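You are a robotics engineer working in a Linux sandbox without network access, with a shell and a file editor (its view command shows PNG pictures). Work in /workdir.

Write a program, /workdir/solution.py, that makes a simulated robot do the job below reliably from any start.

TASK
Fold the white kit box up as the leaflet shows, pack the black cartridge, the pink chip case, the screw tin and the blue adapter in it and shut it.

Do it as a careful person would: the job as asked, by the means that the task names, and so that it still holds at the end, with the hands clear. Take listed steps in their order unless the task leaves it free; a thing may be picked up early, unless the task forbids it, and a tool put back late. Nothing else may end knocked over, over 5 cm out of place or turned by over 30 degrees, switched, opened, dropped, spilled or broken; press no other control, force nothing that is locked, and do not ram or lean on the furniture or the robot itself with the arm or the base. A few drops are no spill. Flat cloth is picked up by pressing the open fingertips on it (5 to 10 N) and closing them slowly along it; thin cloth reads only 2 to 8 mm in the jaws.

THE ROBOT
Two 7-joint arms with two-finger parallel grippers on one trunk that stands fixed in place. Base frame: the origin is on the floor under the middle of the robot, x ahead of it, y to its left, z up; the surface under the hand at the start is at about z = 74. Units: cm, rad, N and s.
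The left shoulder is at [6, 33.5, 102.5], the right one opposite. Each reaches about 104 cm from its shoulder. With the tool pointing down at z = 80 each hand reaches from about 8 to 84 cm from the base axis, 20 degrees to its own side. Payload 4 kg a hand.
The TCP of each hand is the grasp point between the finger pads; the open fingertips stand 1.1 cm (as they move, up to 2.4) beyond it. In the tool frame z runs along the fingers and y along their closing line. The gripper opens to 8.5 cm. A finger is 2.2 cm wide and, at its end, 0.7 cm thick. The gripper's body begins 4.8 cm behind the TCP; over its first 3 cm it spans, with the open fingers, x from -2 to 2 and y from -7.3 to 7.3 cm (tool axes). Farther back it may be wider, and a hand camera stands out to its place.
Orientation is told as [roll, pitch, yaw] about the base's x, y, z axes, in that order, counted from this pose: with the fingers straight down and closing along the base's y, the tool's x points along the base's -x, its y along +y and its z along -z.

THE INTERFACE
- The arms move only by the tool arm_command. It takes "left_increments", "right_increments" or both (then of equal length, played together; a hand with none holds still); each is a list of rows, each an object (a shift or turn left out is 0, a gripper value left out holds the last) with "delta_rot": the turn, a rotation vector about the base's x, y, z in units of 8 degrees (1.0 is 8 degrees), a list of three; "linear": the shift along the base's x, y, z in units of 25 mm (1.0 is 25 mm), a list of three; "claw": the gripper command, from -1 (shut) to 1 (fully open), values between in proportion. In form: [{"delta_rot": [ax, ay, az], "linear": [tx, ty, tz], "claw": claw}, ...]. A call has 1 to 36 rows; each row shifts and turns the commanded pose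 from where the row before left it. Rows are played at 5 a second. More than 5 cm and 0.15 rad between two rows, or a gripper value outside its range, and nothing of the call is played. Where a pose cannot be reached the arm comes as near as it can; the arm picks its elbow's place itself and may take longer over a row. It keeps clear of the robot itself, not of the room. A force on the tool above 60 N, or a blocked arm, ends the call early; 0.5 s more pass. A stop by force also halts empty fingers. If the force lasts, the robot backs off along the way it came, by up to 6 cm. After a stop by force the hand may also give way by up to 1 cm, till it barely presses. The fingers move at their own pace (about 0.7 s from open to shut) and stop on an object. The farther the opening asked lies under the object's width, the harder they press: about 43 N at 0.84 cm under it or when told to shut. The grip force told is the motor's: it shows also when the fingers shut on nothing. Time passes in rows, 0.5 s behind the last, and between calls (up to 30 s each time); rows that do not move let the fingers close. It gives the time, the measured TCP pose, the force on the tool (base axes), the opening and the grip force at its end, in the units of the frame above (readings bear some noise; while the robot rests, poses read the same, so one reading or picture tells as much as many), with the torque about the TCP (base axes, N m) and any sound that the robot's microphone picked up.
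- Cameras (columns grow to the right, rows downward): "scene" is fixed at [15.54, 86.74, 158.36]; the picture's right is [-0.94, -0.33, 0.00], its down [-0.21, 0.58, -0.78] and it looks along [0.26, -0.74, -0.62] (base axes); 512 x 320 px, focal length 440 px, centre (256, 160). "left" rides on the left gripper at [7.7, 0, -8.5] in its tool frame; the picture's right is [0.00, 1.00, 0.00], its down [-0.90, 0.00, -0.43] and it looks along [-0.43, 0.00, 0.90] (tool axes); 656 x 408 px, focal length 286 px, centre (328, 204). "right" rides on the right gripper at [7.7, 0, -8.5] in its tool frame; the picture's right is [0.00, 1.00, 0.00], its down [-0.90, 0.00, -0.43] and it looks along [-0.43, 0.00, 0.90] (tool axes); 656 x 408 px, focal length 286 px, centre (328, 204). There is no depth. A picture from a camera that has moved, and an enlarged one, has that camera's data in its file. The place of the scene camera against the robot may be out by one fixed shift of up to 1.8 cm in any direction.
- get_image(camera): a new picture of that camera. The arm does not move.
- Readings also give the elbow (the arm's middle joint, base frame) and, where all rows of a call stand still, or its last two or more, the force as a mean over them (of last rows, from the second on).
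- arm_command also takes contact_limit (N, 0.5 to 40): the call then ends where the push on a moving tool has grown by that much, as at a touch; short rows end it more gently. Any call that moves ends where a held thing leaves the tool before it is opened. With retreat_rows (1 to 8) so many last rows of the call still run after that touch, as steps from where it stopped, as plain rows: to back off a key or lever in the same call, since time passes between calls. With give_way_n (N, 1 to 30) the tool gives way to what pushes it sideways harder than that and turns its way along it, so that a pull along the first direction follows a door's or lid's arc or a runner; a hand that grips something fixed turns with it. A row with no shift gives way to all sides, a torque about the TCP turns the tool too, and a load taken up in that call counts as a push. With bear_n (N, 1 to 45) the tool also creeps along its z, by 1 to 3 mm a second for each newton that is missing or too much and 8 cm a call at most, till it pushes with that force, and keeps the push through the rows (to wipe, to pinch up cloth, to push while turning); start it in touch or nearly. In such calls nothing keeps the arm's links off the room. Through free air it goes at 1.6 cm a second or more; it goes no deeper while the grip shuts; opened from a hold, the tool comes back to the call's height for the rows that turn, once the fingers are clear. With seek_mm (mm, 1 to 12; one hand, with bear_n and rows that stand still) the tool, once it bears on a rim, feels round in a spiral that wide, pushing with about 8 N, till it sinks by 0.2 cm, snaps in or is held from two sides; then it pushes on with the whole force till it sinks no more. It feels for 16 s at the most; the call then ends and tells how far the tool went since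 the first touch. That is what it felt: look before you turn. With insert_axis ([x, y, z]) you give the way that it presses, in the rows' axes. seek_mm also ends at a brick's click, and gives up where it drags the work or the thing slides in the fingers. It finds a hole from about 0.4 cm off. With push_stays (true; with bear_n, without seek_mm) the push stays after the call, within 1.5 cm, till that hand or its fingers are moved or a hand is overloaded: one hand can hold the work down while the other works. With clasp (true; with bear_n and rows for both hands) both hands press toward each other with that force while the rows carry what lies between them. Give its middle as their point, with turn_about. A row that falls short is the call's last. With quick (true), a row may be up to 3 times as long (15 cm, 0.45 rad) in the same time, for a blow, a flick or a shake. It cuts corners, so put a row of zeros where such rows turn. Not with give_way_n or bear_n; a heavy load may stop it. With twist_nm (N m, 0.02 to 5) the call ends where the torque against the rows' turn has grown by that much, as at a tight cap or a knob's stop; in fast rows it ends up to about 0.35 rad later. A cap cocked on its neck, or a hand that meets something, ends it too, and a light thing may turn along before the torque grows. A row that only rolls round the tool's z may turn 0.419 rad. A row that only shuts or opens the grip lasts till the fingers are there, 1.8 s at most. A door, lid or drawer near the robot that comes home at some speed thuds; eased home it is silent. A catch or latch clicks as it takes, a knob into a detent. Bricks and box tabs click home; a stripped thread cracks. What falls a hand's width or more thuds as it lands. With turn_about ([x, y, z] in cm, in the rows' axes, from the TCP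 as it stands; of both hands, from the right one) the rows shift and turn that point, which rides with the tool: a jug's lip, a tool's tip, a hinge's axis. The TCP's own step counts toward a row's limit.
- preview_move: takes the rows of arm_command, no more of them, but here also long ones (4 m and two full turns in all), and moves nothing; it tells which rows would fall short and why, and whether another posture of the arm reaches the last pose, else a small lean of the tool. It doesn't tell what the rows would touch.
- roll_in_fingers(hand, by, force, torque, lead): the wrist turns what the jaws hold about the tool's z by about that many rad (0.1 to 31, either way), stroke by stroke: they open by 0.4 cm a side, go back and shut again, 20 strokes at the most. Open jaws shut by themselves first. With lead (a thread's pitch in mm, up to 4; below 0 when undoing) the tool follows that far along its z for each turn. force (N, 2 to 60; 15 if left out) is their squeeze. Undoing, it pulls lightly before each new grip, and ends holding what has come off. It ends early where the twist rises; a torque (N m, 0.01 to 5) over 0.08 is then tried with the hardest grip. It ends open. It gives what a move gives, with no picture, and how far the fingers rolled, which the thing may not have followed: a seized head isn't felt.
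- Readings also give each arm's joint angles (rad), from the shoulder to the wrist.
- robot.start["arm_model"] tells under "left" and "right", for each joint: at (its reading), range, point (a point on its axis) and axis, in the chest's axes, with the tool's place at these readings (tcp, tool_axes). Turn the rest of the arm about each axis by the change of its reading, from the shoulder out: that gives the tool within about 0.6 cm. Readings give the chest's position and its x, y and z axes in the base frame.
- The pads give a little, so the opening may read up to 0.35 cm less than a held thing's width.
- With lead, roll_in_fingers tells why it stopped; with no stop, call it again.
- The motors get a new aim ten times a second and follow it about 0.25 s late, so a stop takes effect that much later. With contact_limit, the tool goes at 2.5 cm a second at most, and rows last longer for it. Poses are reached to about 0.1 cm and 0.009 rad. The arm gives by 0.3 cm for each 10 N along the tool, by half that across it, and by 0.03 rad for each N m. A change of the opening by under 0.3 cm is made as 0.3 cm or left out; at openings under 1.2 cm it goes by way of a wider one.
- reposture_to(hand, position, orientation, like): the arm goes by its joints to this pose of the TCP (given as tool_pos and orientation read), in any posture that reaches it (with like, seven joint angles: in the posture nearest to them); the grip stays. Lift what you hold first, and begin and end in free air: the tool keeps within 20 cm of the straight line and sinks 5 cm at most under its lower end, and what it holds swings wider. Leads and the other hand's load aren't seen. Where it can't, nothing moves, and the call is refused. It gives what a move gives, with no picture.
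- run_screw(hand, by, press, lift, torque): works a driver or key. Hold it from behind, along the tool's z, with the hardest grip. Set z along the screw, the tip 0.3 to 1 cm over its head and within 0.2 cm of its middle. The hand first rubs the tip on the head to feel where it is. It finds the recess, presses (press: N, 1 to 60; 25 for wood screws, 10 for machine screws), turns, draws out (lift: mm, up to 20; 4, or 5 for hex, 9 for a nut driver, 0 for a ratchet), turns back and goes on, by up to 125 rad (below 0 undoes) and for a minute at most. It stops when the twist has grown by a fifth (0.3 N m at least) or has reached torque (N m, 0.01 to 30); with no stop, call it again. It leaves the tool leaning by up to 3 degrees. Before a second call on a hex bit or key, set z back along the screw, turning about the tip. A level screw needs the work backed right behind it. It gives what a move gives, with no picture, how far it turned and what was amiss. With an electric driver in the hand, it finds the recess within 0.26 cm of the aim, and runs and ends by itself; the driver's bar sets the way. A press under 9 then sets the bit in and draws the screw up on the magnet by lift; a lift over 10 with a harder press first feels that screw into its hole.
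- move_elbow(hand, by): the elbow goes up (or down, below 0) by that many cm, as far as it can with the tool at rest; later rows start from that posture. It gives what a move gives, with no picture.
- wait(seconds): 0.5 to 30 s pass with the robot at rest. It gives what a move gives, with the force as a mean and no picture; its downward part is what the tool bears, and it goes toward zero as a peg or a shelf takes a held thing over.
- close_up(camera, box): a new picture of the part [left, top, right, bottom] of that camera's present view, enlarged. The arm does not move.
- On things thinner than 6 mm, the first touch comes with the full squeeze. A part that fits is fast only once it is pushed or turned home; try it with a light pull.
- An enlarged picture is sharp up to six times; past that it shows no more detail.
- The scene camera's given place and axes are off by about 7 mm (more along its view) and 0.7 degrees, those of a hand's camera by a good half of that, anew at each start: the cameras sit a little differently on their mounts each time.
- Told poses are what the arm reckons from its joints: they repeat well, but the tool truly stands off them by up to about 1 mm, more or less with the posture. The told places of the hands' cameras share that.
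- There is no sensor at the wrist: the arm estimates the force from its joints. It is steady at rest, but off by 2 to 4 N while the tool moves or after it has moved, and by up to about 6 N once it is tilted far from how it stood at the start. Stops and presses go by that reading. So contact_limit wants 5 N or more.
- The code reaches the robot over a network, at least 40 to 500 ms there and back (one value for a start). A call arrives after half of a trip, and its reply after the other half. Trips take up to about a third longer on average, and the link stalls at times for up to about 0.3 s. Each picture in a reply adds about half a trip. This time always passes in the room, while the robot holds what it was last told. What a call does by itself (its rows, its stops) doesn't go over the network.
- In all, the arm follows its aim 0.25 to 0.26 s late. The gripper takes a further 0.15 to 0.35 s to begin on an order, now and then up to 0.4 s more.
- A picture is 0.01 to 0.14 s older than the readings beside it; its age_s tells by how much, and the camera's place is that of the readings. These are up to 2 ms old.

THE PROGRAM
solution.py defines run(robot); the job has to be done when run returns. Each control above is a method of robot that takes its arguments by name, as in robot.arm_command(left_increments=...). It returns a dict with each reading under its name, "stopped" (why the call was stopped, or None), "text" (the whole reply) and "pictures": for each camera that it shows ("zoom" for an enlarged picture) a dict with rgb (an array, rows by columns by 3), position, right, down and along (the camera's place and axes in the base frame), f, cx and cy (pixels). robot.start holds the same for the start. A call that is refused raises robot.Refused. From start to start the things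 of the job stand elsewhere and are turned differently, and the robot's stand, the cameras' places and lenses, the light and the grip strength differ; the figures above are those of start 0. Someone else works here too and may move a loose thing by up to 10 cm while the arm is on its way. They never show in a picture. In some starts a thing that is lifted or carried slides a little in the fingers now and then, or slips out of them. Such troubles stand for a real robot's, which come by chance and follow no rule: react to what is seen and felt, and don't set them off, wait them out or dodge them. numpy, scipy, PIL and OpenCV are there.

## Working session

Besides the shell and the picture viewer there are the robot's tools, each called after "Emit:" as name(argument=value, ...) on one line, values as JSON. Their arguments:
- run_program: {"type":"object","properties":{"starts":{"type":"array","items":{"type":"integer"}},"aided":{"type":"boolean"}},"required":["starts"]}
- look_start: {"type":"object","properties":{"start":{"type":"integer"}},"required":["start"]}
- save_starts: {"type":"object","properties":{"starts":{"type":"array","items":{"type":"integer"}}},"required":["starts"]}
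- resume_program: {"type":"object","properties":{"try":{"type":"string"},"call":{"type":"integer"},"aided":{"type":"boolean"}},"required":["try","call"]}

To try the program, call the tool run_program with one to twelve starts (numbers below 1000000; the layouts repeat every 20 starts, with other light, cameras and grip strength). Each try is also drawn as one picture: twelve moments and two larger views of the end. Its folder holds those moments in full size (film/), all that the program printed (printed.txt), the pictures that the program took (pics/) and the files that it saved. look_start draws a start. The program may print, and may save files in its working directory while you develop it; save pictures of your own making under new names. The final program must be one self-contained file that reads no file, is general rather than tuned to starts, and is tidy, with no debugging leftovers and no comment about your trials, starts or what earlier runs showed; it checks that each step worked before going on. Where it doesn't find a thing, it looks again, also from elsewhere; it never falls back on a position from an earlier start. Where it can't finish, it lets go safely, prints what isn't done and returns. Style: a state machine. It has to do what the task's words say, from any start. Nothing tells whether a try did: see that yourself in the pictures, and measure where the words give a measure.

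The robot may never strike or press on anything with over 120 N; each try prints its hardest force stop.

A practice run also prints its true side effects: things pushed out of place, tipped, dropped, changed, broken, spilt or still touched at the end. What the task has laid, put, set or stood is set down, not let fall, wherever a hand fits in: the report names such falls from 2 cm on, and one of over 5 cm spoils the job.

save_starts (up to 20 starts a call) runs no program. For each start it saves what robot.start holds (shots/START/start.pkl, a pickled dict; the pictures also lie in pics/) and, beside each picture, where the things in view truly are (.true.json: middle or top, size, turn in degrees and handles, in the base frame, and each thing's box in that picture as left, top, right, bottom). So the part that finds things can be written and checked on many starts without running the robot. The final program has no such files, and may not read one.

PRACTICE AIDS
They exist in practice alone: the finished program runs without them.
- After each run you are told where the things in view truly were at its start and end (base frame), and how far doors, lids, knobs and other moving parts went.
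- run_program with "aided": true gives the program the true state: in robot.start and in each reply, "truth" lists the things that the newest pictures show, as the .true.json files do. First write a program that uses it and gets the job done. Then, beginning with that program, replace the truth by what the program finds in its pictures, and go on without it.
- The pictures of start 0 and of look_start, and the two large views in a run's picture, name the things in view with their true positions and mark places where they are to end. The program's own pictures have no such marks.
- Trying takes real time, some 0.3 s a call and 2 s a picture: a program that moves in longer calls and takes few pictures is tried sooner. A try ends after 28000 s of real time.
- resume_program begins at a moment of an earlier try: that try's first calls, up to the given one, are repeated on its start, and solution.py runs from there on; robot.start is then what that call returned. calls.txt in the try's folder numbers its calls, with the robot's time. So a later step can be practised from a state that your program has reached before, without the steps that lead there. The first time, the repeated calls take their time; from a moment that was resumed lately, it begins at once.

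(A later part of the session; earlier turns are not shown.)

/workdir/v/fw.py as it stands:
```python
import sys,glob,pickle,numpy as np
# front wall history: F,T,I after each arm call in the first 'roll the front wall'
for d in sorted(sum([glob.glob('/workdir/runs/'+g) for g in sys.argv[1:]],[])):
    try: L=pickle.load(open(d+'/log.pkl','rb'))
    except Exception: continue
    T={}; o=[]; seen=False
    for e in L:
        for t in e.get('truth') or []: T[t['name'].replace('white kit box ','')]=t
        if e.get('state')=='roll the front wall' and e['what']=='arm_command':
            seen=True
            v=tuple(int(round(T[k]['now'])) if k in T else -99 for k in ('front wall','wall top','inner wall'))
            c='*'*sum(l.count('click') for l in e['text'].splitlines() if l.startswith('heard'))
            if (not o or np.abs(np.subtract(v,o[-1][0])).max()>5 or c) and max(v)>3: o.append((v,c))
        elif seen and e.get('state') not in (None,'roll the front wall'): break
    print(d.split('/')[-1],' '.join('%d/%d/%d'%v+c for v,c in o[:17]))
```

Emit:
run_program(starts=[61,65,69,73,74,79,66,72], aided=true)

```text
start 61: the program ran to its end; ended at 700 s after 364 calls; force stops 0; side effects: none; picture: runs/068_start61/film.png
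truly, at the start (base frame, cm): white kit box middle [48.1, 2.3, 74.1], turned -125.0 degrees; black cartridge middle [74.3, 20.2, 74.9], turned 146.0 degrees; white kit box inside top [48.2, 2.2, 74.3], turned -125.0 degrees; pink chip case middle [52.9, 23.5, 75.0], turned -84.0 degrees; screw tin middle [49.1, -18.5, 75.0], turned 178.0 degrees; blue adapter middle [41.7, -22.3, 74.8], turned -99.0 degrees; white kit box left front ear middle [46.2, 16.7, 74.1], turned to -0.0 degrees (shut 90.0, open 0.0); white kit box left side middle [54.2, 11.2, 74.1], turned to 0.0 degrees (shut 90.0, open 0.0); white kit box right back ear middle [49.8, -12.0, 74.1], turned to 0.0 degrees (shut 90.0, open 0.0); white kit box right side middle [41.9, -6.6, 74.1], turned to 0.0 degrees (shut 90.0, open 0.0); white kit box wall top middle [38.1, 9.1, 74.1], turned to -0.0 degrees (shut 90.0, open 0.0); white kit box inner wall middle [36.1, 10.5, 74.1], turned to 0.0 degrees (shut 90.0, open 0.0); white kit box front wall middle [40.2, 7.7, 74.1], turned to -0.0 degrees (shut 90.0, open 0.0); white kit box right lid wing middle [58.0, -16.6, 74.1], turned to 0.0 degrees (shut 90.0, open 0.0); white kit box back wall middle [55.9, -3.2, 74.1], turned to -0.0 degrees (shut 90.0, open 0.0); white kit box right front ear middle [33.9, -1.1, 74.1], turned to -0.0 degrees (shut 90.0, open 0.0)
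truly, at the end (base frame, cm): white kit box inside top [42.7, 11.4, 74.3], turned -159.0 degrees; white kit box wall top middle [40.2, 18.2, 78.5], turned to 87.5 degrees (shut 90.0, open 0.0); white kit box front wall middle [40.0, 18.6, 76.3], turned to 89.3 degrees (shut 90.0, open 0.0); white kit box inner wall middle [40.3, 17.9, 76.4], turned to 91.6 degrees (shut 90.0, open 0.0); white kit box lid flap middle [40.4, 17.6, 76.3], turned to 88.1 degrees (shut 90.0, open 0.0); white kit box lid middle [42.9, 11.1, 78.3], turned to 92.0 degrees (shut 90.0, open 0.0); white kit box back wall middle [45.3, 4.7, 76.3], turned to 89.6 degrees (shut 90.0, open 0.0); white kit box right lid wing middle [35.2, 8.4, 76.6], turned to 92.4 degrees (shut 90.0, open 0.0); white kit box left lid wing middle [50.4, 14.2, 76.6], turned to 91.9 degrees (shut 90.0, open 0.0); white kit box right side middle [34.6, 8.5, 76.3], turned to 89.2 degrees (shut 90.0, open 0.0); white kit box left side middle [50.8, 14.7, 76.3], turned to 89.2 degrees (shut 90.0, open 0.0); joystick cover middle [54.5, -38.0, 76.3], turned -88.0 degrees
truly, parts that move: white kit box left front ear turns from 90 (shut) to 0 (open) degrees: -0 at the start, -19.4 to 144.4 on the way, 89.5 at the end; white kit box left side turns from 90 (shut) to 0 (open) degrees: 0 at the start, 0 to 143.1 on the way, 89.2 at the end; white kit box right back ear turns from 90 (shut) to 0 (open) degrees: 0 at the start, -22.5 to 146 on the way, 89.5 at the end; white kit box right side turns from 90 (shut) to 0 (open) degrees: 0 at the start, 0 to 144.2 on the way, 89.2 at the end; white kit box wall top turns from 90 (shut) to 0 (open) degrees: -0 at the start, -0 to 98.4 on the way, 87.5 at the end; white kit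 box inner wall turns from 90 (shut) to 0 (open) degrees: 0 at the start, 0 to 103.3 on the way, 91.6 at the end; white kit box front wall turns from 90 (shut) to 0 (open) degrees: -0 at the start, -0.1 to 90.7 on the way, 89.3 at the end; white kit box right lid wing turns from 90 (shut) to 0 (open) degrees: 0 at the start, 0 to 163.5 on the way, 92.4 at the end
The box is folded, packed and shut.
calls 364 clock 699.4

start 65: the program ran to its end; ended at 757 s after 387 calls; force stops 0; side effects: none; picture: runs/068_start65/film.png
truly, at the start (base frame, cm): white kit box middle [42.6, -6.8, 74.1], turned -79.0 degrees; black cartridge middle [38.6, 26.4, 74.9], turned -78.0 degrees; white kit box inside top [42.8, -6.8, 74.3], turned -79.0 degrees; pink chip case middle [54.4, 14.9, 75.0], turned 83.0 degrees; screw tin middle [51.4, -25.5, 75.0], turned 44.0 degrees; blue adapter middle [44.1, -25.9, 74.8], turned 17.0 degrees; white kit box right side middle [44.7, -17.4, 74.1], turned to 0.0 degrees (shut 90.0, open 0.0); white kit box right back ear middle [54.0, -15.5, 74.1], turned to 0.0 degrees (shut 90.0, open 0.0); white kit box left back ear middle [49.8, 5.6, 74.1], turned to 0.0 degrees (shut 90.0, open 0.0); white kit box right front ear middle [35.1, -19.3, 74.1], turned to -0.0 degrees (shut 90.0, open 0.0); white kit box left lid wing middle [59.2, 6.5, 74.1], turned to 0.0 degrees (shut 90.0, open 0.0); white kit box right lid wing middle [63.0, -12.8, 74.1], turned to 0.0 degrees (shut 90.0, open 0.0); joystick cover middle [49.5, -43.0, 76.3], turned -88.0 degrees; white kit box back wall middle [52.0, -4.9, 74.1], turned to -0.0 degrees (shut 90.0, open 0.0); white kit box left side middle [40.5, 3.8, 74.1], turned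 to 0.0 degrees (shut 90.0, open 0.0); fire button middle [37.5, -39.5, 75.4], turned -90.0 degrees
truly, at the end (base frame, cm): white kit box inside top [40.4, -0.8, 74.3], turned -114.0 degrees; white kit box wall top middle [33.8, 2.2, 78.5], turned to 88.1 degrees (shut 90.0, open 0.0); white kit box front wall middle [33.5, 2.4, 76.3], turned to 89.3 degrees (shut 90.0, open 0.0); white kit box inner wall middle [34.1, 2.1, 76.4], turned to 91.0 degrees (shut 90.0, open 0.0); white kit box lid flap middle [34.5, 1.9, 76.2], turned to 86.7 degrees (shut 90.0, open 0.0); white kit box lid middle [40.8, -1.0, 78.2], turned to 93.2 degrees (shut 90.0, open 0.0); white kit box back wall middle [47.0, -3.8, 76.3], turned to 88.8 degrees (shut 90.0, open 0.0); white kit box right lid wing middle [37.2, -8.2, 76.6], turned to 93.5 degrees (shut 90.0, open 0.0); white kit box right side middle [36.7, -8.6, 76.3], turned to 89.4 degrees (shut 90.0, open 0.0); white kit box left lid wing middle [43.9, 6.5, 76.6], turned to 94.2 degrees (shut 90.0, open 0.0); white kit box left side middle [43.8, 7.2, 76.3], turned to 89.4 degrees (shut 90.0, open 0.0); leaflet middle [89.2, 6.3, 87.3], turned -93.0 degrees; joystick cover middle [49.5, -43.0, 76.3], turned -88.0 degrees; fire button middle [37.5, -39.5, 75.4], turned -90.0 degrees
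truly, parts that move: white kit box right side turns from 90 (shut) to 0 (open) degrees: 0 at the start, 0 to 146.3 on the way, 89.4 at the end; white kit box right back ear turns from 90 (shut) to 0 (open) degrees: 0 at the start, -27.9 to 143.8 on the way, 89.4 at the end; white kit box left back ear turns from 90 (shut) to 0 (open) degrees: 0 at the start, -40.7 to 144.6 on the way, 89.4 at the end; white kit box right front ear turns from 90 (shut) to 0 (open) degrees: -0 at the start, -27.9 to 145.9 on the way, 89.5 at the end; white kit box left lid wing turns from 90 (shut) to 0 (open) degrees: 0 at the start, 0 to 166.8 on the way, 94.2 at the end; white kit box right lid wing turns from 90 (shut) to 0 (open) degrees: 0 at the start, 0 to 165.3 on the way, 93.5 at the end; white kit box back wall turns from 90 (shut) to 0 (open) degrees: -0 at the start, -0.1 to 90.6 on the way, 88.8 at the end; white kit box left side turns from 90 (shut) to 0 (open) degrees: 0 at the start, 0 to 149.8 on the way, 89.4 at the end
move a part aside: the blue adapter is no longer where it was
The box is folded, packed and shut.
calls 387 clock 756.3

start 69: the program ran to its end; ended at 832 s after 430 calls; force stops 0; side effects: none; picture: runs/068_start69/film.png
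truly, at the start (base frame, cm): white kit box middle [37.9, -13.0, 74.1], turned -102.0 degrees; black cartridge middle [34.7, 15.0, 74.9], turned -150.0 degrees; white kit box inside top [38.0, -13.1, 74.3], turned -102.0 degrees; pink chip case middle [55.5, 3.3, 75.0], turned -135.0 degrees; screw tin middle [51.9, -35.4, 75.0], turned -144.0 degrees; blue adapter middle [29.5, -32.4, 74.8], turned 1.0 degrees; joystick cover middle [44.5, -48.0, 76.3], turned -88.0 degrees; white kit box right lid wing middle [54.2, -26.7, 74.1], turned to 0.0 degrees (shut 90.0, open 0.0); white kit box right back ear middle [44.8, -25.6, 74.1], turned to 0.0 degrees (shut 90.0, open 0.0); white kit box lid middle [56.1, -17.0, 74.1], turned to 0.0 degrees (shut 90.0, open 0.0); white kit box lid flap middle [64.5, -18.9, 74.1], turned to 0.0 degrees (shut 90.0, open 0.0); white kit box right side middle [35.5, -23.6, 74.1], turned to 0.0 degrees (shut 90.0, open 0.0); white kit box back wall middle [47.2, -15.1, 74.1], turned to -0.0 degrees (shut 90.0, open 0.0); white kit box left back ear middle [49.5, -4.5, 74.1], turned to 0.0 degrees (shut 90.0, open 0.0); white kit box left lid wing middle [58.4, -7.5, 74.1], turned to 0.0 degrees (shut 90.0, open 0.0); white kit box left side middle [40.2, -2.4, 74.1], turned to 0.0 degrees (shut 90.0, open 0.0)
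truly, at the end (base frame, cm): white kit box inside top [37.2, -4.4, 74.3], turned -117.0 degrees; white kit box wall top middle [30.7, -1.0, 78.5], turned to 86.1 degrees (shut 90.0, open 0.0); white kit box front wall middle [30.4, -0.9, 76.3], turned to 89.3 degrees (shut 90.0, open 0.0); white kit box inner wall middle [31.1, -1.2, 76.4], turned to 92.9 degrees (shut 90.0, open 0.0); white kit box lid flap middle [31.4, -1.4, 76.2], turned to 87.9 degrees (shut 90.0, open 0.0); white kit box lid middle [37.5, -4.5, 78.2], turned to 92.3 degrees (shut 90.0, open 0.0); white kit box back wall middle [43.6, -7.7, 76.3], turned to 89.7 degrees (shut 90.0, open 0.0); white kit box right lid wing middle [33.6, -11.6, 76.6], turned to 95.5 degrees (shut 90.0, open 0.0); white kit box left lid wing middle [41.1, 2.8, 76.6], turned to 92.2 degrees (shut 90.0, open 0.0); white kit box right side middle [33.1, -12.0, 76.3], turned to 89.3 degrees (shut 90.0, open 0.0); white kit box left side middle [41.0, 3.4, 76.3], turned to 89.3 degrees (shut 90.0, open 0.0); leaflet middle [86.7, -17.6, 87.3], turned -94.0 degrees; joystick cover middle [44.5, -48.0, 76.3], turned -88.0 degrees; fire button middle [32.5, -44.5, 75.4], turned -90.0 degrees
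truly, parts that move: white kit box right lid wing turns from 90 (shut) to 0 (open) degrees: 0 at the start, 0 to 168.1 on the way, 95.5 at the end; white kit box right back ear turns from 90 (shut) to 0 (open) degrees: 0 at the start, -38 to 146.3 on the way, 89.5 at the end; white kit box lid turns from 90 (shut) to 0 (open) degrees: 0 at the start, 0 to 92.3 on the way, 92.3 at the end; white kit box lid flap turns from 90 (shut) to 0 (open) degrees: 0 at the start, 0 to 104.7 on the way, 87.9 at the end; white kit box right side turns from 90 (shut) to 0 (open) degrees: 0 at the start, 0 to 149.1 on the way, 89.3 at the end; white kit box back wall turns from 90 (shut) to 0 (open) degrees: -0 at the start, -0.1 to 90.7 on the way, 89.7 at the end; white kit box left back ear turns from 90 (shut) to 0 (open) degrees: 0 at the start, -31.3 to 143.3 on the way, 89.5 at the end; white kit box left lid wing turns from 90 (shut) to 0 (open) degrees: 0 at the start, 0 to 163.2 on the way, 92.2 at the end
The box is folded, packed and shut.
calls 430 clock 831.3

start 73: the program ran to its end; ended at 733 s after 361 calls; force stops 0; side effects: none; picture: runs/068_start73/film.png
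truly, at the start (base frame, cm): white kit box middle [49.2, -6.2, 74.2], turned -99.0 degrees; black cartridge middle [55.7, 14.3, 74.9], turned 17.0 degrees; white kit box inside top [49.4, -6.2, 74.3], turned -99.0 degrees; pink chip case middle [72.9, 12.9, 75.0], turned -172.0 degrees; screw tin middle [36.5, -34.1, 75.0], turned 98.0 degrees; blue adapter middle [48.4, -27.1, 74.8], turned -58.0 degrees; white kit box left side middle [51.0, 4.5, 74.2], turned to -0.0 degrees (shut 90.0, open 0.0); white kit box left front ear middle [41.4, 6.1, 74.2], turned to -0.0 degrees (shut 90.0, open 0.0); white kit box left back ear middle [60.4, 2.9, 74.2], turned to 0.0 degrees (shut 90.0, open 0.0); white kit box right side middle [47.5, -16.8, 74.2], turned to -0.0 degrees (shut 90.0, open 0.0); white kit box right back ear middle [56.8, -18.4, 74.2], turned to 0.0 degrees (shut 90.0, open 0.0); white kit box right front ear middle [37.8, -15.2, 74.2], turned to -0.0 degrees (shut 90.0, open 0.0); white kit box left lid wing middle [69.5, 0.4, 74.1], turned to 0.0 degrees (shut 90.0, open 0.0); white kit box right lid wing middle [66.3, -19.0, 74.1], turned to 0.0 degrees (shut 90.0, open 0.0); white kit box front wall middle [39.8, -4.6, 74.2], turned to -0.0 degrees (shut 90.0, open 0.0); white kit box back wall middle [58.7, -7.7, 74.2], turned to -0.1 degrees (shut 90.0, open 0.0)
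truly, at the end (base frame, cm): white kit box inside top [43.9, 9.6, 74.3], turned -171.0 degrees; white kit box wall top middle [42.7, 16.7, 78.5], turned to 86.6 degrees (shut 90.0, open 0.0); white kit box inner wall middle [42.8, 16.4, 76.4], turned to 92.5 degrees (shut 90.0, open 0.0); white kit box front wall middle [42.7, 17.1, 76.3], turned to 89.3 degrees (shut 90.0, open 0.0); white kit box lid flap middle [42.9, 16.0, 76.3], turned to 88.0 degrees (shut 90.0, open 0.0); white kit box lid middle [44.0, 9.2, 78.2], turned to 92.1 degrees (shut 90.0, open 0.0); white kit box back wall middle [45.1, 2.4, 76.3], turned to 89.7 degrees (shut 90.0, open 0.0); white kit box left lid wing middle [52.0, 10.8, 76.6], turned to 91.4 degrees (shut 90.0, open 0.0); white kit box right side middle [35.3, 8.3, 76.3], turned to 89.3 degrees (shut 90.0, open 0.0); white kit box left side middle [52.5, 11.1, 76.3], turned to 89.3 degrees (shut 90.0, open 0.0); nylon spacer middle [56.1, 41.7, 74.7], turned -90.0 degrees; fire button middle [37.5, -44.5, 75.4], turned -90.0 degrees; leaflet middle [89.3, -8.7, 87.3], turned -85.0 degrees
truly, parts that move: white kit box left side turns from 90 (shut) to 0 (open) degrees: -0 at the start, -0 to 145.3 on the way, 89.3 at the end; white kit box left front ear turns from 90 (shut) to 0 (open) degrees: -0 at the start, -25.6 to 143 on the way, 89.5 at the end; white kit box left back ear turns from 90 (shut) to 0 (open) degrees: 0 at the start, -25.6 to 142.7 on the way, 89.5 at the end; white kit box right side turns from 90 (shut) to 0 (open) degrees: -0 at the start, -0 to 146.5 on the way, 89.3 at the end; white kit box right back ear turns from 90 (shut) to 0 (open) degrees: 0 at the start, -27.9 to 146.4 on the way, 89.5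 at the end; white kit box right front ear turns from 90 (shut) to 0 (open) degrees: -0 at the start, -27.9 to 148.8 on the way, 89.5 at the end; white kit box left lid wing turns from 90 (shut) to 0 (open) degrees: 0 at the start, 0 to 161.8 on the way, 91.4 at the end; white kit box right lid wing turns from 90 (shut) to 0 (open) degrees: 0 at the start, 0 to 163.7 on the way, 92.6 at the end
The box is folded, packed and shut.
calls 361 clock 732.2

start 74: the program ran to its end; ended at 1168 s after 482 calls; force stops 0; side effects: none; picture: runs/068_start74/film.png
truly, at the start (base frame, cm): white kit box middle [51.9, -6.9, 74.1], turned -73.0 degrees; black cartridge middle [68.3, 19.9, 74.9], turned 141.0 degrees; white kit box inside top [52.1, -6.9, 74.3], turned -73.0 degrees; pink chip case middle [42.7, 12.7, 75.0], turned -37.0 degrees; screw tin middle [65.4, -38.7, 75.0], turned 109.0 degrees; blue adapter middle [57.7, -29.5, 74.8], turned -96.0 degrees; white kit box right side middle [55.2, -17.2, 74.1], turned to 0.0 degrees (shut 90.0, open 0.0); joystick cover middle [54.5, -48.0, 76.3], turned -88.0 degrees; white kit box right front ear middle [45.8, -20.1, 74.1], turned to -0.0 degrees (shut 90.0, open 0.0); fire button middle [42.5, -44.5, 75.4], turned -90.0 degrees; white kit box right back ear middle [64.2, -14.3, 74.1], turned to 0.0 degrees (shut 90.0, open 0.0); fire button middle [42.5, -50.9, 75.4], turned -90.0 degrees; white kit box front wall middle [42.8, -9.8, 74.1], turned to -0.0 degrees (shut 90.0, open 0.0); white kit box wall top middle [40.4, -10.5, 74.1], turned to -0.0 degrees (shut 90.0, open 0.0); white kit box inner wall middle [38.1, -11.3, 74.1], turned to 0.0 degrees (shut 90.0, open 0.0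); white kit box left side middle [48.7, 3.4, 74.1], turned to 0.0 degrees (shut 90.0, open 0.0)
truly, at the end (base frame, cm): white kit box inside top [45.7, -18.4, 74.3], turned -30.0 degrees; white kit box wall top middle [42.1, -24.7, 78.5], turned to 88.3 degrees (shut 90.0, open 0.0); white kit box front wall middle [42.0, -25.0, 76.3], turned to 89.3 degrees (shut 90.0, open 0.0); white kit box inner wall middle [42.3, -24.4, 76.4], turned to 90.7 degrees (shut 90.0, open 0.0); white kit box lid flap middle [42.5, -24.1, 76.3], turned to 88.1 degrees (shut 90.0, open 0.0); white kit box lid middle [45.9, -18.1, 78.2], turned to 92.0 degrees (shut 90.0, open 0.0); white kit box back wall middle [49.3, -12.1, 76.3], turned to 89.9 degrees (shut 90.0, open 0.0); white kit box left lid wing middle [38.8, -14.3, 76.6], turned to 93.5 degrees (shut 90.0, open 0.0); white kit box right lid wing middle [52.8, -22.3, 76.6], turned to 92.7 degrees (shut 90.0, open 0.0); white kit box left side middle [38.1, -14.2, 76.3], turned to 89.3 degrees (shut 90.0, open 0.0); white kit box right side middle [53.2, -22.9, 76.3], turned to 89.3 degrees (shut 90.0, open 0.0); fire button middle [42.5, -44.5, 75.4], turned -90.0 degrees; joystick cover middle [54.5, -48.0, 76.3], turned -88.0 degrees; fire button middle [42.5, -50.9, 75.4], turned -90.0 degrees; joystick ball middle [40.5, -57.5, 75.6], turned -90.0 degrees; leaflet middle [93.6, -3.7, 87.3], turned -80.0 degrees
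truly, parts that move: white kit box right side turns from 90 (shut) to 0 (open) degrees: 0 at the start, 0 to 144 on the way, 89.3 at the end; white kit box right front ear turns from 90 (shut) to 0 (open) degrees: -0 at the start, -21.9 to 144.5 on the way, 89.5 at the end; white kit box right back ear turns from 90 (shut) to 0 (open) degrees: 0 at the start, -21.9 to 146.7 on the way, 89.5 at the end; white kit box front wall turns from 90 (shut) to 0 (open) degrees: -0 at the start, -0.1 to 90.7 on the way, 89.3 at the end; white kit box wall top turns from 90 (shut) to 0 (open) degrees: -0 at the start, -0 to 98.5 on the way, 88.3 at the end; white kit box inner wall turns from 90 (shut) to 0 (open) degrees: 0 at the start, -0.6 to 106.8 on the way, 90.7 at the end; white kit box left side turns from 90 (shut) to 0 (open) degrees: 0 at the start, 0 to 145.2 on the way, 89.3 at the end; white kit box left front ear turns from 90 (shut) to 0 (open) degrees: -0 at the start, -25.4 to 146.3 on the way, 89.5 at the end
fold a wing: the edge of the blank slips off the finger
fold a wing: the edge of the blank slips off the finger
fold the flap: the edge of the blank slips off the finger
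pack a part: the black cartridge is no longer where it was
The box is folded, packed and shut.
calls 482 clock 1167.1

start 79: the program ran to its end; ended at 868 s after 389 calls; force stops 0; side effects: none; picture: runs/068_start79/film.png
truly, at the start (base frame, cm): white kit box middle [39.9, -13.1, 74.1], turned -98.0 degrees; black cartridge middle [59.0, 5.6, 74.9], turned -141.0 degrees; white kit box inside top [40.1, -13.1, 74.3], turned -98.0 degrees; pink chip case middle [50.0, 11.2, 75.0], turned 54.0 degrees; screw tin middle [32.8, -34.4, 75.0], turned 178.0 degrees; blue adapter middle [50.9, -36.3, 74.8], turned -17.0 degrees; joystick cover middle [44.5, -53.0, 76.3], turned -88.0 degrees; white kit box right back ear middle [47.8, -25.1, 74.1], turned to 0.0 degrees (shut 90.0, open 0.0); white kit box right lid wing middle [57.2, -25.5, 74.1], turned to 0.0 degrees (shut 90.0, open 0.0); white kit box left front ear middle [31.8, -1.0, 74.1], turned to -0.0 degrees (shut 90.0, open 0.0); white kit box left side middle [41.5, -2.4, 74.1], turned to 0.0 degrees (shut 90.0, open 0.0); white kit box right side middle [38.4, -23.8, 74.1], turned to 0.0 degrees (shut 90.0, open 0.0); fire button middle [32.5, -49.5, 75.4], turned -90.0 degrees; white kit box left back ear middle [50.9, -3.8, 74.1], turned to 0.0 degrees (shut 90.0, open 0.0); white kit box front wall middle [30.5, -11.7, 74.1], turned to -0.0 degrees (shut 90.0, open 0.0); white kit box wall top middle [28.0, -11.3, 74.1], turned to -0.0 degrees (shut 90.0, open 0.0)
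truly, at the end (base frame, cm): white kit box inside top [37.4, -4.4, 74.3], turned -120.0 degrees; white kit box wall top middle [31.1, -0.8, 78.5], turned to 86.2 degrees (shut 90.0, open 0.0); white kit box lid flap middle [31.8, -1.1, 76.5], turned to 88.3 degrees (shut 90.0, open 0.0); white kit box front wall middle [30.8, -0.6, 76.3], turned to 89.3 degrees (shut 90.0, open 0.0); white kit box inner wall middle [31.5, -1.0, 76.4], turned to 92.8 degrees (shut 90.0, open 0.0); white kit box lid middle [37.8, -4.6, 78.3], turned to 91.8 degrees (shut 90.0, open 0.0); white kit box back wall middle [43.7, -8.0, 76.3], turned to 89.3 degrees (shut 90.0, open 0.0); white kit box left lid wing middle [41.6, 2.6, 76.7], turned to 93.5 degrees (shut 90.0, open 0.0); white kit box right lid wing middle [33.5, -11.5, 76.7], turned to 93.7 degrees (shut 90.0, open 0.0); white kit box left side middle [41.6, 3.2, 76.3], turned to 89.1 degrees (shut 90.0, open 0.0); white kit box right side middle [32.9, -11.8, 76.3], turned to 89.1 degrees (shut 90.0, open 0.0); leaflet middle [81.6, -11.0, 87.3], turned -82.0 degrees; joystick cover middle [44.5, -53.0, 76.3], turned -88.0 degrees
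truly, parts that move: white kit box right back ear turns from 90 (shut) to 0 (open) degrees: 0 at the start, -27.9 to 144 on the way, 89.5 at the end; white kit box right lid wing turns from 90 (shut) to 0 (open) degrees: 0 at the start, 0 to 164.8 on the way, 93.7 at the end; white kit box left front ear turns from 90 (shut) to 0 (open) degrees: -0 at the start, -24.7 to 149.2 on the way, 89.5 at the end; white kit box left side turns from 90 (shut) to 0 (open) degrees: 0 at the start, 0 to 145 on the way, 89.1 at the end; white kit box right side turns from 90 (shut) to 0 (open) degrees: 0 at the start, 0 to 146.5 on the way, 89.1 at the end; white kit box left back ear turns from 90 (shut) to 0 (open) degrees: 0 at the start, -24.7 to 144.4 on the way, 89.5 at the end; white kit box front wall turns from 90 (shut) to 0 (open) degrees: -0 at the start, -0.1 to 90.7 on the way, 89.3 at the end; white kit box wall top turns from 90 (shut) to 0 (open) degrees: -0 at the start, -0 to 98.3 on the way, 86.2 at the end
fold a wing: the edge of the blank slips off the finger
The box is folded, packed and shut.
calls 389 clock 867.4

start 66: the program ran to its end; ended at 677 s after 359 calls; force stops 0; side effects: none; picture: runs/068_start66/film.png
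truly, at the start (base frame, cm): white kit box middle [41.1, 6.1, 74.2], turned 16.0 degrees; black cartridge middle [61.6, 12.4, 74.9], turned 52.0 degrees; white kit box inside top [41.1, 6.3, 74.3], turned 16.0 degrees; pink chip case middle [57.3, 26.7, 75.0], turned 61.0 degrees; screw tin middle [68.5, -22.0, 75.0], turned -26.0 degrees; blue adapter middle [51.5, -30.3, 74.8], turned 10.0 degrees; white kit box right back ear middle [48.9, 18.2, 74.2], turned to 0.0 degrees (shut 90.0, open 0.0); white kit box right lid wing middle [45.4, 27.0, 74.1], turned to 0.0 degrees (shut 90.0, open 0.0); white kit box right side middle [51.5, 9.1, 74.2], turned to -0.0 degrees (shut 90.0, open 0.0); white kit box back wall middle [38.5, 15.3, 74.2], turned to -0.1 degrees (shut 90.0, open 0.0); white kit box lid middle [36.1, 24.0, 74.1], turned to 0.1 degrees (shut 90.0, open 0.0); white kit box inner wall middle [45.1, -7.8, 74.2], turned to 0.0 degrees (shut 90.0, open 0.0); white kit box wall top middle [44.4, -5.5, 74.2], turned to 0.0 degrees (shut 90.0, open 0.0); joystick cover middle [49.5, -43.0, 76.3], turned -88.0 degrees; white kit box lid flap middle [33.7, 32.3, 74.1], turned to 0.0 degrees (shut 90.0, open 0.0); white kit box front wall middle [43.7, -3.1, 74.2], turned to -0.0 degrees (shut 90.0, open 0.0)
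truly, at the end (base frame, cm): white kit box inside top [43.0, 5.6, 74.3], turned 18.0 degrees; white kit box wall top middle [45.2, -1.3, 78.5], turned to 87.1 degrees (shut 90.0, open 0.0); white kit box inner wall middle [45.1, -1.0, 76.4], turned to 91.9 degrees (shut 90.0, open 0.0); white kit box front wall middle [45.3, -1.6, 76.3], turned to 89.3 degrees (shut 90.0, open 0.0); white kit box lid middle [42.9, 5.9, 78.2], turned to 92.1 degrees (shut 90.0, open 0.0); white kit box lid flap middle [45.0, -0.6, 76.3], turned to 88.0 degrees (shut 90.0, open 0.0); white kit box back wall middle [40.8, 12.5, 76.3], turned to 89.8 degrees (shut 90.0, open 0.0); white kit box left lid wing middle [35.3, 3.3, 76.6], turned to 95.9 degrees (shut 90.0, open 0.0); white kit box right lid wing middle [50.6, 8.2, 76.6], turned to 94.6 degrees (shut 90.0, open 0.0); white kit box left side middle [34.8, 2.8, 76.3], turned to 89.3 degrees (shut 90.0, open 0.0); white kit box right side middle [51.3, 8.1, 76.3], turned to 89.3 degrees (shut 90.0, open 0.0); nylon spacer middle [56.1, 46.7, 74.7], turned -90.0 degrees; nylon spacer middle [55.7, 51.0, 74.7], turned -90.0 degrees; leaflet middle [87.5, -10.3, 87.3], turned -84.0 degrees
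truly, parts that move: white kit box right back ear turns from 90 (shut) to 0 (open) degrees: 0 at the start, -18.5 to 146.8 on the way, 89.5 at the end; white kit box right lid wing turns from 90 (shut) to 0 (open) degrees: 0 at the start, 0 to 167.1 on the way, 94.6 at the end; white kit box right side turns from 90 (shut) to 0 (open) degrees: -0 at the start, -0 to 142.8 on the way, 89.3 at the end; white kit box back wall turns from 90 (shut) to 0 (open) degrees: -0.1 at the start, -0.1 to 90.9 on the way, 89.8 at the end; white kit box lid turns from 90 (shut) to 0 (open) degrees: 0.1 at the start, -0.2 to 92.1 on the way, 92.1 at the end; white kit box inner wall turns from 90 (shut) to 0 (open) degrees: 0 at the start, 0 to 103.1 on the way, 91.9 at the end; white kit box wall top turns from 90 (shut) to 0 (open) degrees: 0 at the start, 0 to 98.2 on the way, 87.1 at the end; white kit box lid flap turns from 90 (shut) to 0 (open) degrees: 0 at the start, 0 to 108.3 on the way, 88 at the end
pack a part: the black cartridge has slid in the fingers
The box is folded, packed and shut.
calls 359 clock 676.8

start 72: the program ran to its end; ended at 803 s after 390 calls; force stops 0; side effects: none; picture: runs/068_start72/film.png
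truly, at the start (base frame, cm): white kit box middle [45.1, 3.5, 74.2], turned 9.0 degrees; black cartridge middle [68.0, 25.1, 74.9], turned 120.0 degrees; white kit box inside top [45.1, 3.6, 74.3], turned 9.0 degrees; pink chip case middle [60.6, 10.4, 75.0], turned 120.0 degrees; screw tin middle [64.7, -28.9, 75.0], turned 20.0 degrees; blue adapter middle [62.9, -13.9, 74.8], turned -59.0 degrees; white kit box inner wall middle [47.4, -10.9, 74.2], turned to 0.0 degrees (shut 90.0, open 0.0); white kit box wall top middle [47.0, -8.4, 74.2], turned to 0.0 degrees (shut 90.0, open 0.0); white kit box front wall middle [46.7, -6.0, 74.2], turned to -0.0 degrees (shut 90.0, open 0.0); white kit box left front ear middle [36.0, -7.9, 74.2], turned to -0.0 degrees (shut 90.0, open 0.0); white kit box back wall middle [43.6, 12.9, 74.2], turned to -0.1 degrees (shut 90.0, open 0.0); white kit box lid middle [42.2, 21.9, 74.1], turned to 0.1 degrees (shut 90.0, open 0.0); white kit box right front ear middle [57.3, -4.5, 74.2], turned to -0.0 degrees (shut 90.0, open 0.0); white kit box left lid wing middle [32.4, 20.6, 74.1], turned to 0.0 degrees (shut 90.0, open 0.0); white kit box left back ear middle [33.0, 11.1, 74.2], turned to 0.0 degrees (shut 90.0, open 0.0); white kit box right lid wing middle [51.8, 23.7, 74.1], turned to 0.0 degrees (shut 90.0, open 0.0)
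truly, at the end (base frame, cm): white kit box inside top [42.0, -8.7, 74.3], turned -10.0 degrees; white kit box wall top middle [40.8, -15.9, 78.5], turned to 83.5 degrees (shut 90.0, open 0.0); white kit box inner wall middle [40.8, -15.5, 76.4], turned to 95.5 degrees (shut 90.0, open 0.0); white kit box front wall middle [40.7, -16.2, 76.3], turned to 89.3 degrees (shut 90.0, open 0.0); white kit box lid middle [42.0, -8.4, 78.2], turned to 92.1 degrees (shut 90.0, open 0.0); white kit box lid flap middle [40.9, -15.2, 76.2], turned to 88.1 degrees (shut 90.0, open 0.0); white kit box left lid wing middle [34.0, -7.3, 76.6], turned to 92.6 degrees (shut 90.0, open 0.0); white kit box back wall middle [43.2, -1.6, 76.3], turned to 89.9 degrees (shut 90.0, open 0.0); white kit box right lid wing middle [50.0, -10.0, 76.6], turned to 93.6 degrees (shut 90.0, open 0.0); white kit box left side middle [33.4, -7.5, 76.3], turned to 89.3 degrees (shut 90.0, open 0.0); white kit box right side middle [50.5, -10.3, 76.3], turned to 89.3 degrees (shut 90.0, open 0.0); fire button middle [37.5, -39.5, 75.4], turned -90.0 degrees; joystick cover middle [49.5, -43.0, 76.3], turned -88.0 degrees; fire button middle [37.5, -45.9, 75.4], turned -90.0 degrees; joystick ball middle [35.5, -52.5, 75.6], turned -90.0 degrees; leaflet middle [84.0, 2.6, 87.3], turned -92.0 degrees
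truly, parts that move: white kit box inner wall turns from 90 (shut) to 0 (open) degrees: 0 at the start, -0.2 to 103.3 on the way, 95.5 at the end; white kit box wall top turns from 90 (shut) to 0 (open) degrees: 0 at the start, 0 to 98.4 on the way, 83.5 at the end; white kit box front wall turns from 90 (shut) to 0 (open) degrees: -0 at the start, -0.1 to 90.7 on the way, 89.3 at the end; white kit box left front ear turns from 90 (shut) to 0 (open) degrees: -0 at the start, -25.8 to 148.5 on the way, 89.5 at the end; white kit box back wall turns from 90 (shut) to 0 (open) degrees: -0.1 at the start, -0.1 to 90.7 on the way, 89.9 at the end; white kit box lid turns from 90 (shut) to 0 (open) degrees: 0.1 at the start, -0.5 to 92.1 on the way, 92.1 at the end; white kit box right front ear turns from 90 (shut) to 0 (open) degrees: -0 at the start, -15.9 to 144.6 on the way, 89.5 at the end; white kit box left lid wing turns from 90 (shut) to 0 (open) degrees: 0 at the start, -0.1 to 164 on the way, 92.6 at the end
The box is folded, packed and shut.
calls 390 clock 802.8
```

```bash
cd /workdir; cp solution.py /tmp/sol068.py; cp -r src /tmp/src068; python3 v/fw.py '068*' | cut -c1-150; python3 - <<'E'
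import re
for s in (74,):
    L=open(f'/workdir/runs/068_start{s}/log.txt').read().split('\n')
    i=[k for k,l in enumerate(L) if l.startswith('== fold a wing')]
    print('\n'.join(l[:140] for l in L[i[0]:i[0]+75]))
E
```

```text
068_start61 13/12/11 6/24/15 0/6/0 0/26/18 9/58/22 35/63/20 75/66/18 81/66/18 79/80/21 91/98/37 90/98/57 88/90/71 88/82/84 89/73/100 89/81/98** 91/87/
068_start65 13/12/11 5/27/15 0/8/0 0/30/16 9/64/15 35/69/12 74/73/11 75/91/14 91/98/36 90/98/57 88/88/74 88/84/81 88/80/87 90/70/109 90/76/104 90/81/1
068_start66 11/14/13 6/24/15 0/7/0 0/39/16 10/66/14 36/71/12 80/69/11 85/82/13 91/98/36 90/98/56 88/95/64 88/81/86 89/74/97 90/77/103 89/81/98** 91/87
068_start69 12/12/11 5/27/15 0/8/0 0/39/14 9/67/13 36/72/9 77/73/8 80/89/11 91/98/31 90/98/57 88/96/63 88/82/83 89/77/92 90/76/105 89/81/98**
068_start72 10/16/14 4/30/14 0/10/0 1/42/13 11/67/12 38/70/9 80/69/8 84/85/10 91/98/33 90/98/56 88/95/63 88/84/80 88/78/90 89/71/103 89/80/99** 91/87/
068_start73 11/14/13 5/27/15 0/8/0 0/39/15 12/63/13 40/66/10 82/66/10 84/82/12 91/98/33 90/98/56 88/96/62 88/85/78 88/78/91 90/76/104 89/80/99** 91/86
068_start74 13/11/10 8/18/15 4/28/15 0/9/0 0/31/14 11/62/12 36/67/10 75/72/9 77/89/12 91/98/34 90/98/58 88/94/64 88/90/71 88/79/88 89/71/104 89/80/99 
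068_start79 12/14/13 8/23/15 0/6/-1 2/40/15 12/64/14 40/66/12 81/65/10 87/65/11 86/80/14 91/98/30 90/98/56 88/96/62 88/87/76 88/78/89 90/74/107 89/80/
== fold a wing left #158 t=377
#159 L[23.0 15.7 11.93|1 -1 1|j7 133] R[16.8 -3.2 12.12|-1 -0 1|j7 -63] 
#160 L[20.0 13.9 11.95|0 -1 -1|j7 131] R[19.9 -1.5 12.07|-0 -1 2|j7 -66] 
   ~look #162 0.5s q0.88 box(44.9 -17.9 58.4) sight bl,pi,
#163 L[20.0 13.8 4.97|1 -0 0] R[20.0 -1.4 5.47|1 -1 0] 
#164 L[20.0 13.7 1.01|1 -0 1] R[19.9 -1.4 1.51|0 0 2] 
#165 L[20.0 13.8 -0.03|2 2 8] R[20.0 -1.4 0.57|-5 2 20] 
   ~look #167 0.4s q0.82 box(45.0 -17.9 58.4) sight pi,
#168 L[20.0 12.8 -0.00|2 14 7] R[20.0 -1.5 0.55|-6 -2 26] 
#169 L[20.0 12.5 0.01|1 23 10] R[20.1 -1.8 0.57|-2 -10 21]  box(45.5 -18.0 0.2 y59)
#170 L[20.0 11.5 2.24|3 14 7] R[20.2 -1.8 0.57|-1 -11 22]  wl=39 box(45.9 -18.2 0.2 y59)
#171 L[20.0 13.8 -0.00|1 0 2] R[20.2 -1.8 0.59|-3 -2 24]  wl=16
#172 L[19.9 9.2 2.63|2 4 1] R[20.2 -1.8 0.58|-4 -4 24]  wl=85
#173 L[19.9 6.6 0.82|1 -1 6] R[20.2 -1.8 0.59|-3 -3 24]  wl=165
#174 L[20.0 12.0 7.95|2 -0 1] R[20.2 -1.8 0.59|-3 -2 24]  wl=94
#175 L[20.0 12.0 11.94|0 -2 -2|j7 133] R[19.9 -1.4 12.16|-0 -0 0|j7 -56] 
#176 L[19.8 13.7 14.94|0 -1 0|w8.51 0N|j7 132] R[19.9 -1.5 15.10|0 -2 2|w8.51 0N|j7 -65] 
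   ~look #178 1.6s q0.86 box(45.8 -18.2 59.5) wl=94/94 sight bl,pi,
== fold a wing right #178 t=424
#179 L[20.0 1.3 11.94|0 -0 0|j7 144] R[19.9 -13.8 12.12|1 -2 2|j7 -54] 
   ~look #181 0.5s q0.87 box(45.7 -18.1 59.2) sight bl,bl,
#182 L[20.0 1.3 5.43|-0 -2 0] R[19.9 -13.9 5.15|0 -1 0] 
#183 L[20.0 1.3 1.42|0 -1 -1] R[19.9 -13.9 1.15|0 -1 0] 
#184 L[20.0 1.3 0.60|1 7 21] R[20.0 -13.9 -0.03|2 -2 3] 
   ~look #186 0.3s q0.76 box(45.7 -18.0 59.0) sight 
#187 L[19.9 1.0 0.59|1 11 24] R[19.8 -12.8 0.25|3 -8 0]  wr=3
#188 L[19.8 0.6 0.60|0 12 25] R[19.9 -12.7 0.49|4 -17 1]  wr=6
#189 L[19.8 0.6 0.60|0 9 24] R[19.9 -10.6 2.37|1 -1 0]  wr=0
#190 L[19.8 0.6 0.63|0 -4 18] R[19.9 -14.0 0.07|-1 -0 2] 
#191 L[19.8 0.5 0.60|2 12 24] R[19.8 -12.7 0.60|3 -19 1]  wr=7
#192 L[19.8 0.5 0.60|2 10 23] R[19.9 -10.3 2.36|1 -2 2]  wr=0
#193 L[19.8 0.5 0.63|-1 -7 17] R[19.8 -13.9 -0.00|1 -0 2] 
#194 L[19.8 0.3 0.60|-0 11 24] R[19.8 -12.7 0.64|3 -21 2]  wr=7
#195 L[19.8 0.3 0.60|-1 8 23] R[19.9 -10.1 2.35|-1 -3 1]  wr=0
#196 L[19.8 0.5 0.63|-0 -10 16] R[19.9 -14.0 0.11|1 -1 2] 
!!  the edge of the blank slips off the finger
== survey right #196 t=464
#197 L[20.0 1.3 24.07|0 0 -1|j7 136] R[19.8 -13.9 24.16|0 0 2|j7 -53]  box(45.5 -18.0 0.2 y60)
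#198 L[37.8 34.1 23.95|2 0 -0|j7 135] R[-17.0 1.1 24.13|0 -1 1|j7 174] 
#201 L[46.8 11.5 23.90|2 -2 -1|j7 147] R[-1.2 -17.5 24.05|-0 -1 1|j7 159] 
#204 L[45.7 24.8 23.91|2 -2 2|j7 -93] R[-12.4 -10.3 24.16|0 -0 1|j7 -84] 
#205 L[45.7 24.8 23.90|2 -2 2|j7 -93] R[-12.4 -10.3 24.14|0 0 1|j7 -83] 
#208 L[48.2 16.8 23.95|1 -2 0|j7 -15] R[-6.5 -16.1 24.20|0 -1 1|j7 -3] 
   ~survey #210 20.8s q0.86 box(45.4 -18.0 59.3) bl=78/81 fp=3/0 sight bl,pi,sc,bl,
== fold a wing right #210 t=493
#211 L[19.9 1.3 12.05|1 -2 0|j7 143] R[20.0 -13.9 12.23|-0 -1 1|j7 -52] 
   ~look #213 0.5s q0.87 box(45.4 -18.0 59.2) sight bl,bl,
#214 L[19.9 1.2 5.55|1 -0 0] R[20.1 -14.0 5.29|2 -1 2] 
#215 L[19.9 1.2 1.46|1 0 -0] R[20.1 -13.9 1.23|-0 -0 -0] 
#216 L[20.0 1.2 0.60|3 3 19] R[20.1 -13.9 0.03|1 0 0] 
   ~look #218 0.3s q0.71 box(45.4 -18.0 59.2) sight 
#219 L[19.9 0.9 0.62|3 9 24] R[20.0 -12.3 0.30|0 1 1] 
#220 L[19.9 0.8 0.62|2 8 24] R[20.0 -12.9 0.61|2 -13 1]  wr=6
#221 L[19.8 0.5 0.60|2 12 24] R[20.0 -12.9 0.63|3 -15 1] 
#222 L[19.8 0.4 0.61|2 10 24] R[20.1 -10.9 2.52|-1 -0 0]  wr=0
#223 L[19.8 0.5 0.63|0 -4 20] R[20.0 -14.2 0.16|1 0 2] 
#224 L[19.8 0.2 0.59|0 8 23] R[20.0 -11.3 0.29|1 -1 2]  box(45.8 -18.4 0.2 y59)
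#225 L[19.8 0.2 0.59|-1 7 22] R[20.0 -10.6 2.45|1 -1 -0] 
#226 L[19.8 0.4 0.62|-0 -7 17] R[20.0 -14.1 0.35|1 0 1] 
#227 L[19.8 0.1 0.60|0 10 23] R[20.0 -11.1 0.25|1 -1 0] 
#228 L[19.8 0.1 0.60|-0 8 22] R[20.0 -10.4 2.48|1 0 0] 
#229 L[19.8 0.4 0.61|0 -8 18] R[20.0 -14.1 0.17|-1 0 1] 
!!  the edge of the blank slips off the finger
== survey right #229 t=561
#230 L[20.0 1.2 24.21|0 0 -1|j7 134] R[20.0 -14.2 24.13|-1 -1 -0|j7 -52] 
#231 L[22.5 24.5 24.07|-1 0 0|j7 112] R[-1.3 10.0 24.19|0 -1 -1|j7 136] 
#234 L[31.4 1.7 24.21|-0 -0 -0|j7 136] R[14.4 -8.6 24.23|0 1 1|j7 146] 
#237 L[35.6 18.1 24.14|1 -0 0|j7 -110] R[-2.0 -4.5 24.24|-0 -1 1|j7 -98] 
#238 L[30.4 15.1 24.11|0 0 0|j7 -118] R[3.1 -1.5 24.22|-0 -1 2|j7 -105] 
#241 L[32.8 7.2 24.12|0 -1 -1|j7 -39] R[8.8 -7.0 23.95|2 -1 1|j7 -24] 
   ~survey #243 28.6s q0.88 box(45.4 -18.1 59.5) bl=82/81 sight bl,pi,sc,bl,
== fold a wing right #243 t=593
#244 L[19.9 1.2 12.23|2 -1 0|j7 142] R[20.0 -13.7 12.08|0 -1 0|j7 -49] 
   ~look #246 0.5s q0.86 box(45.4 -18.1 59.4) sight bl,
#247 L[20.0 1.1 5.66|0 -1 0] R[20.0 -13.7 5.05|1 -0 0] 
```

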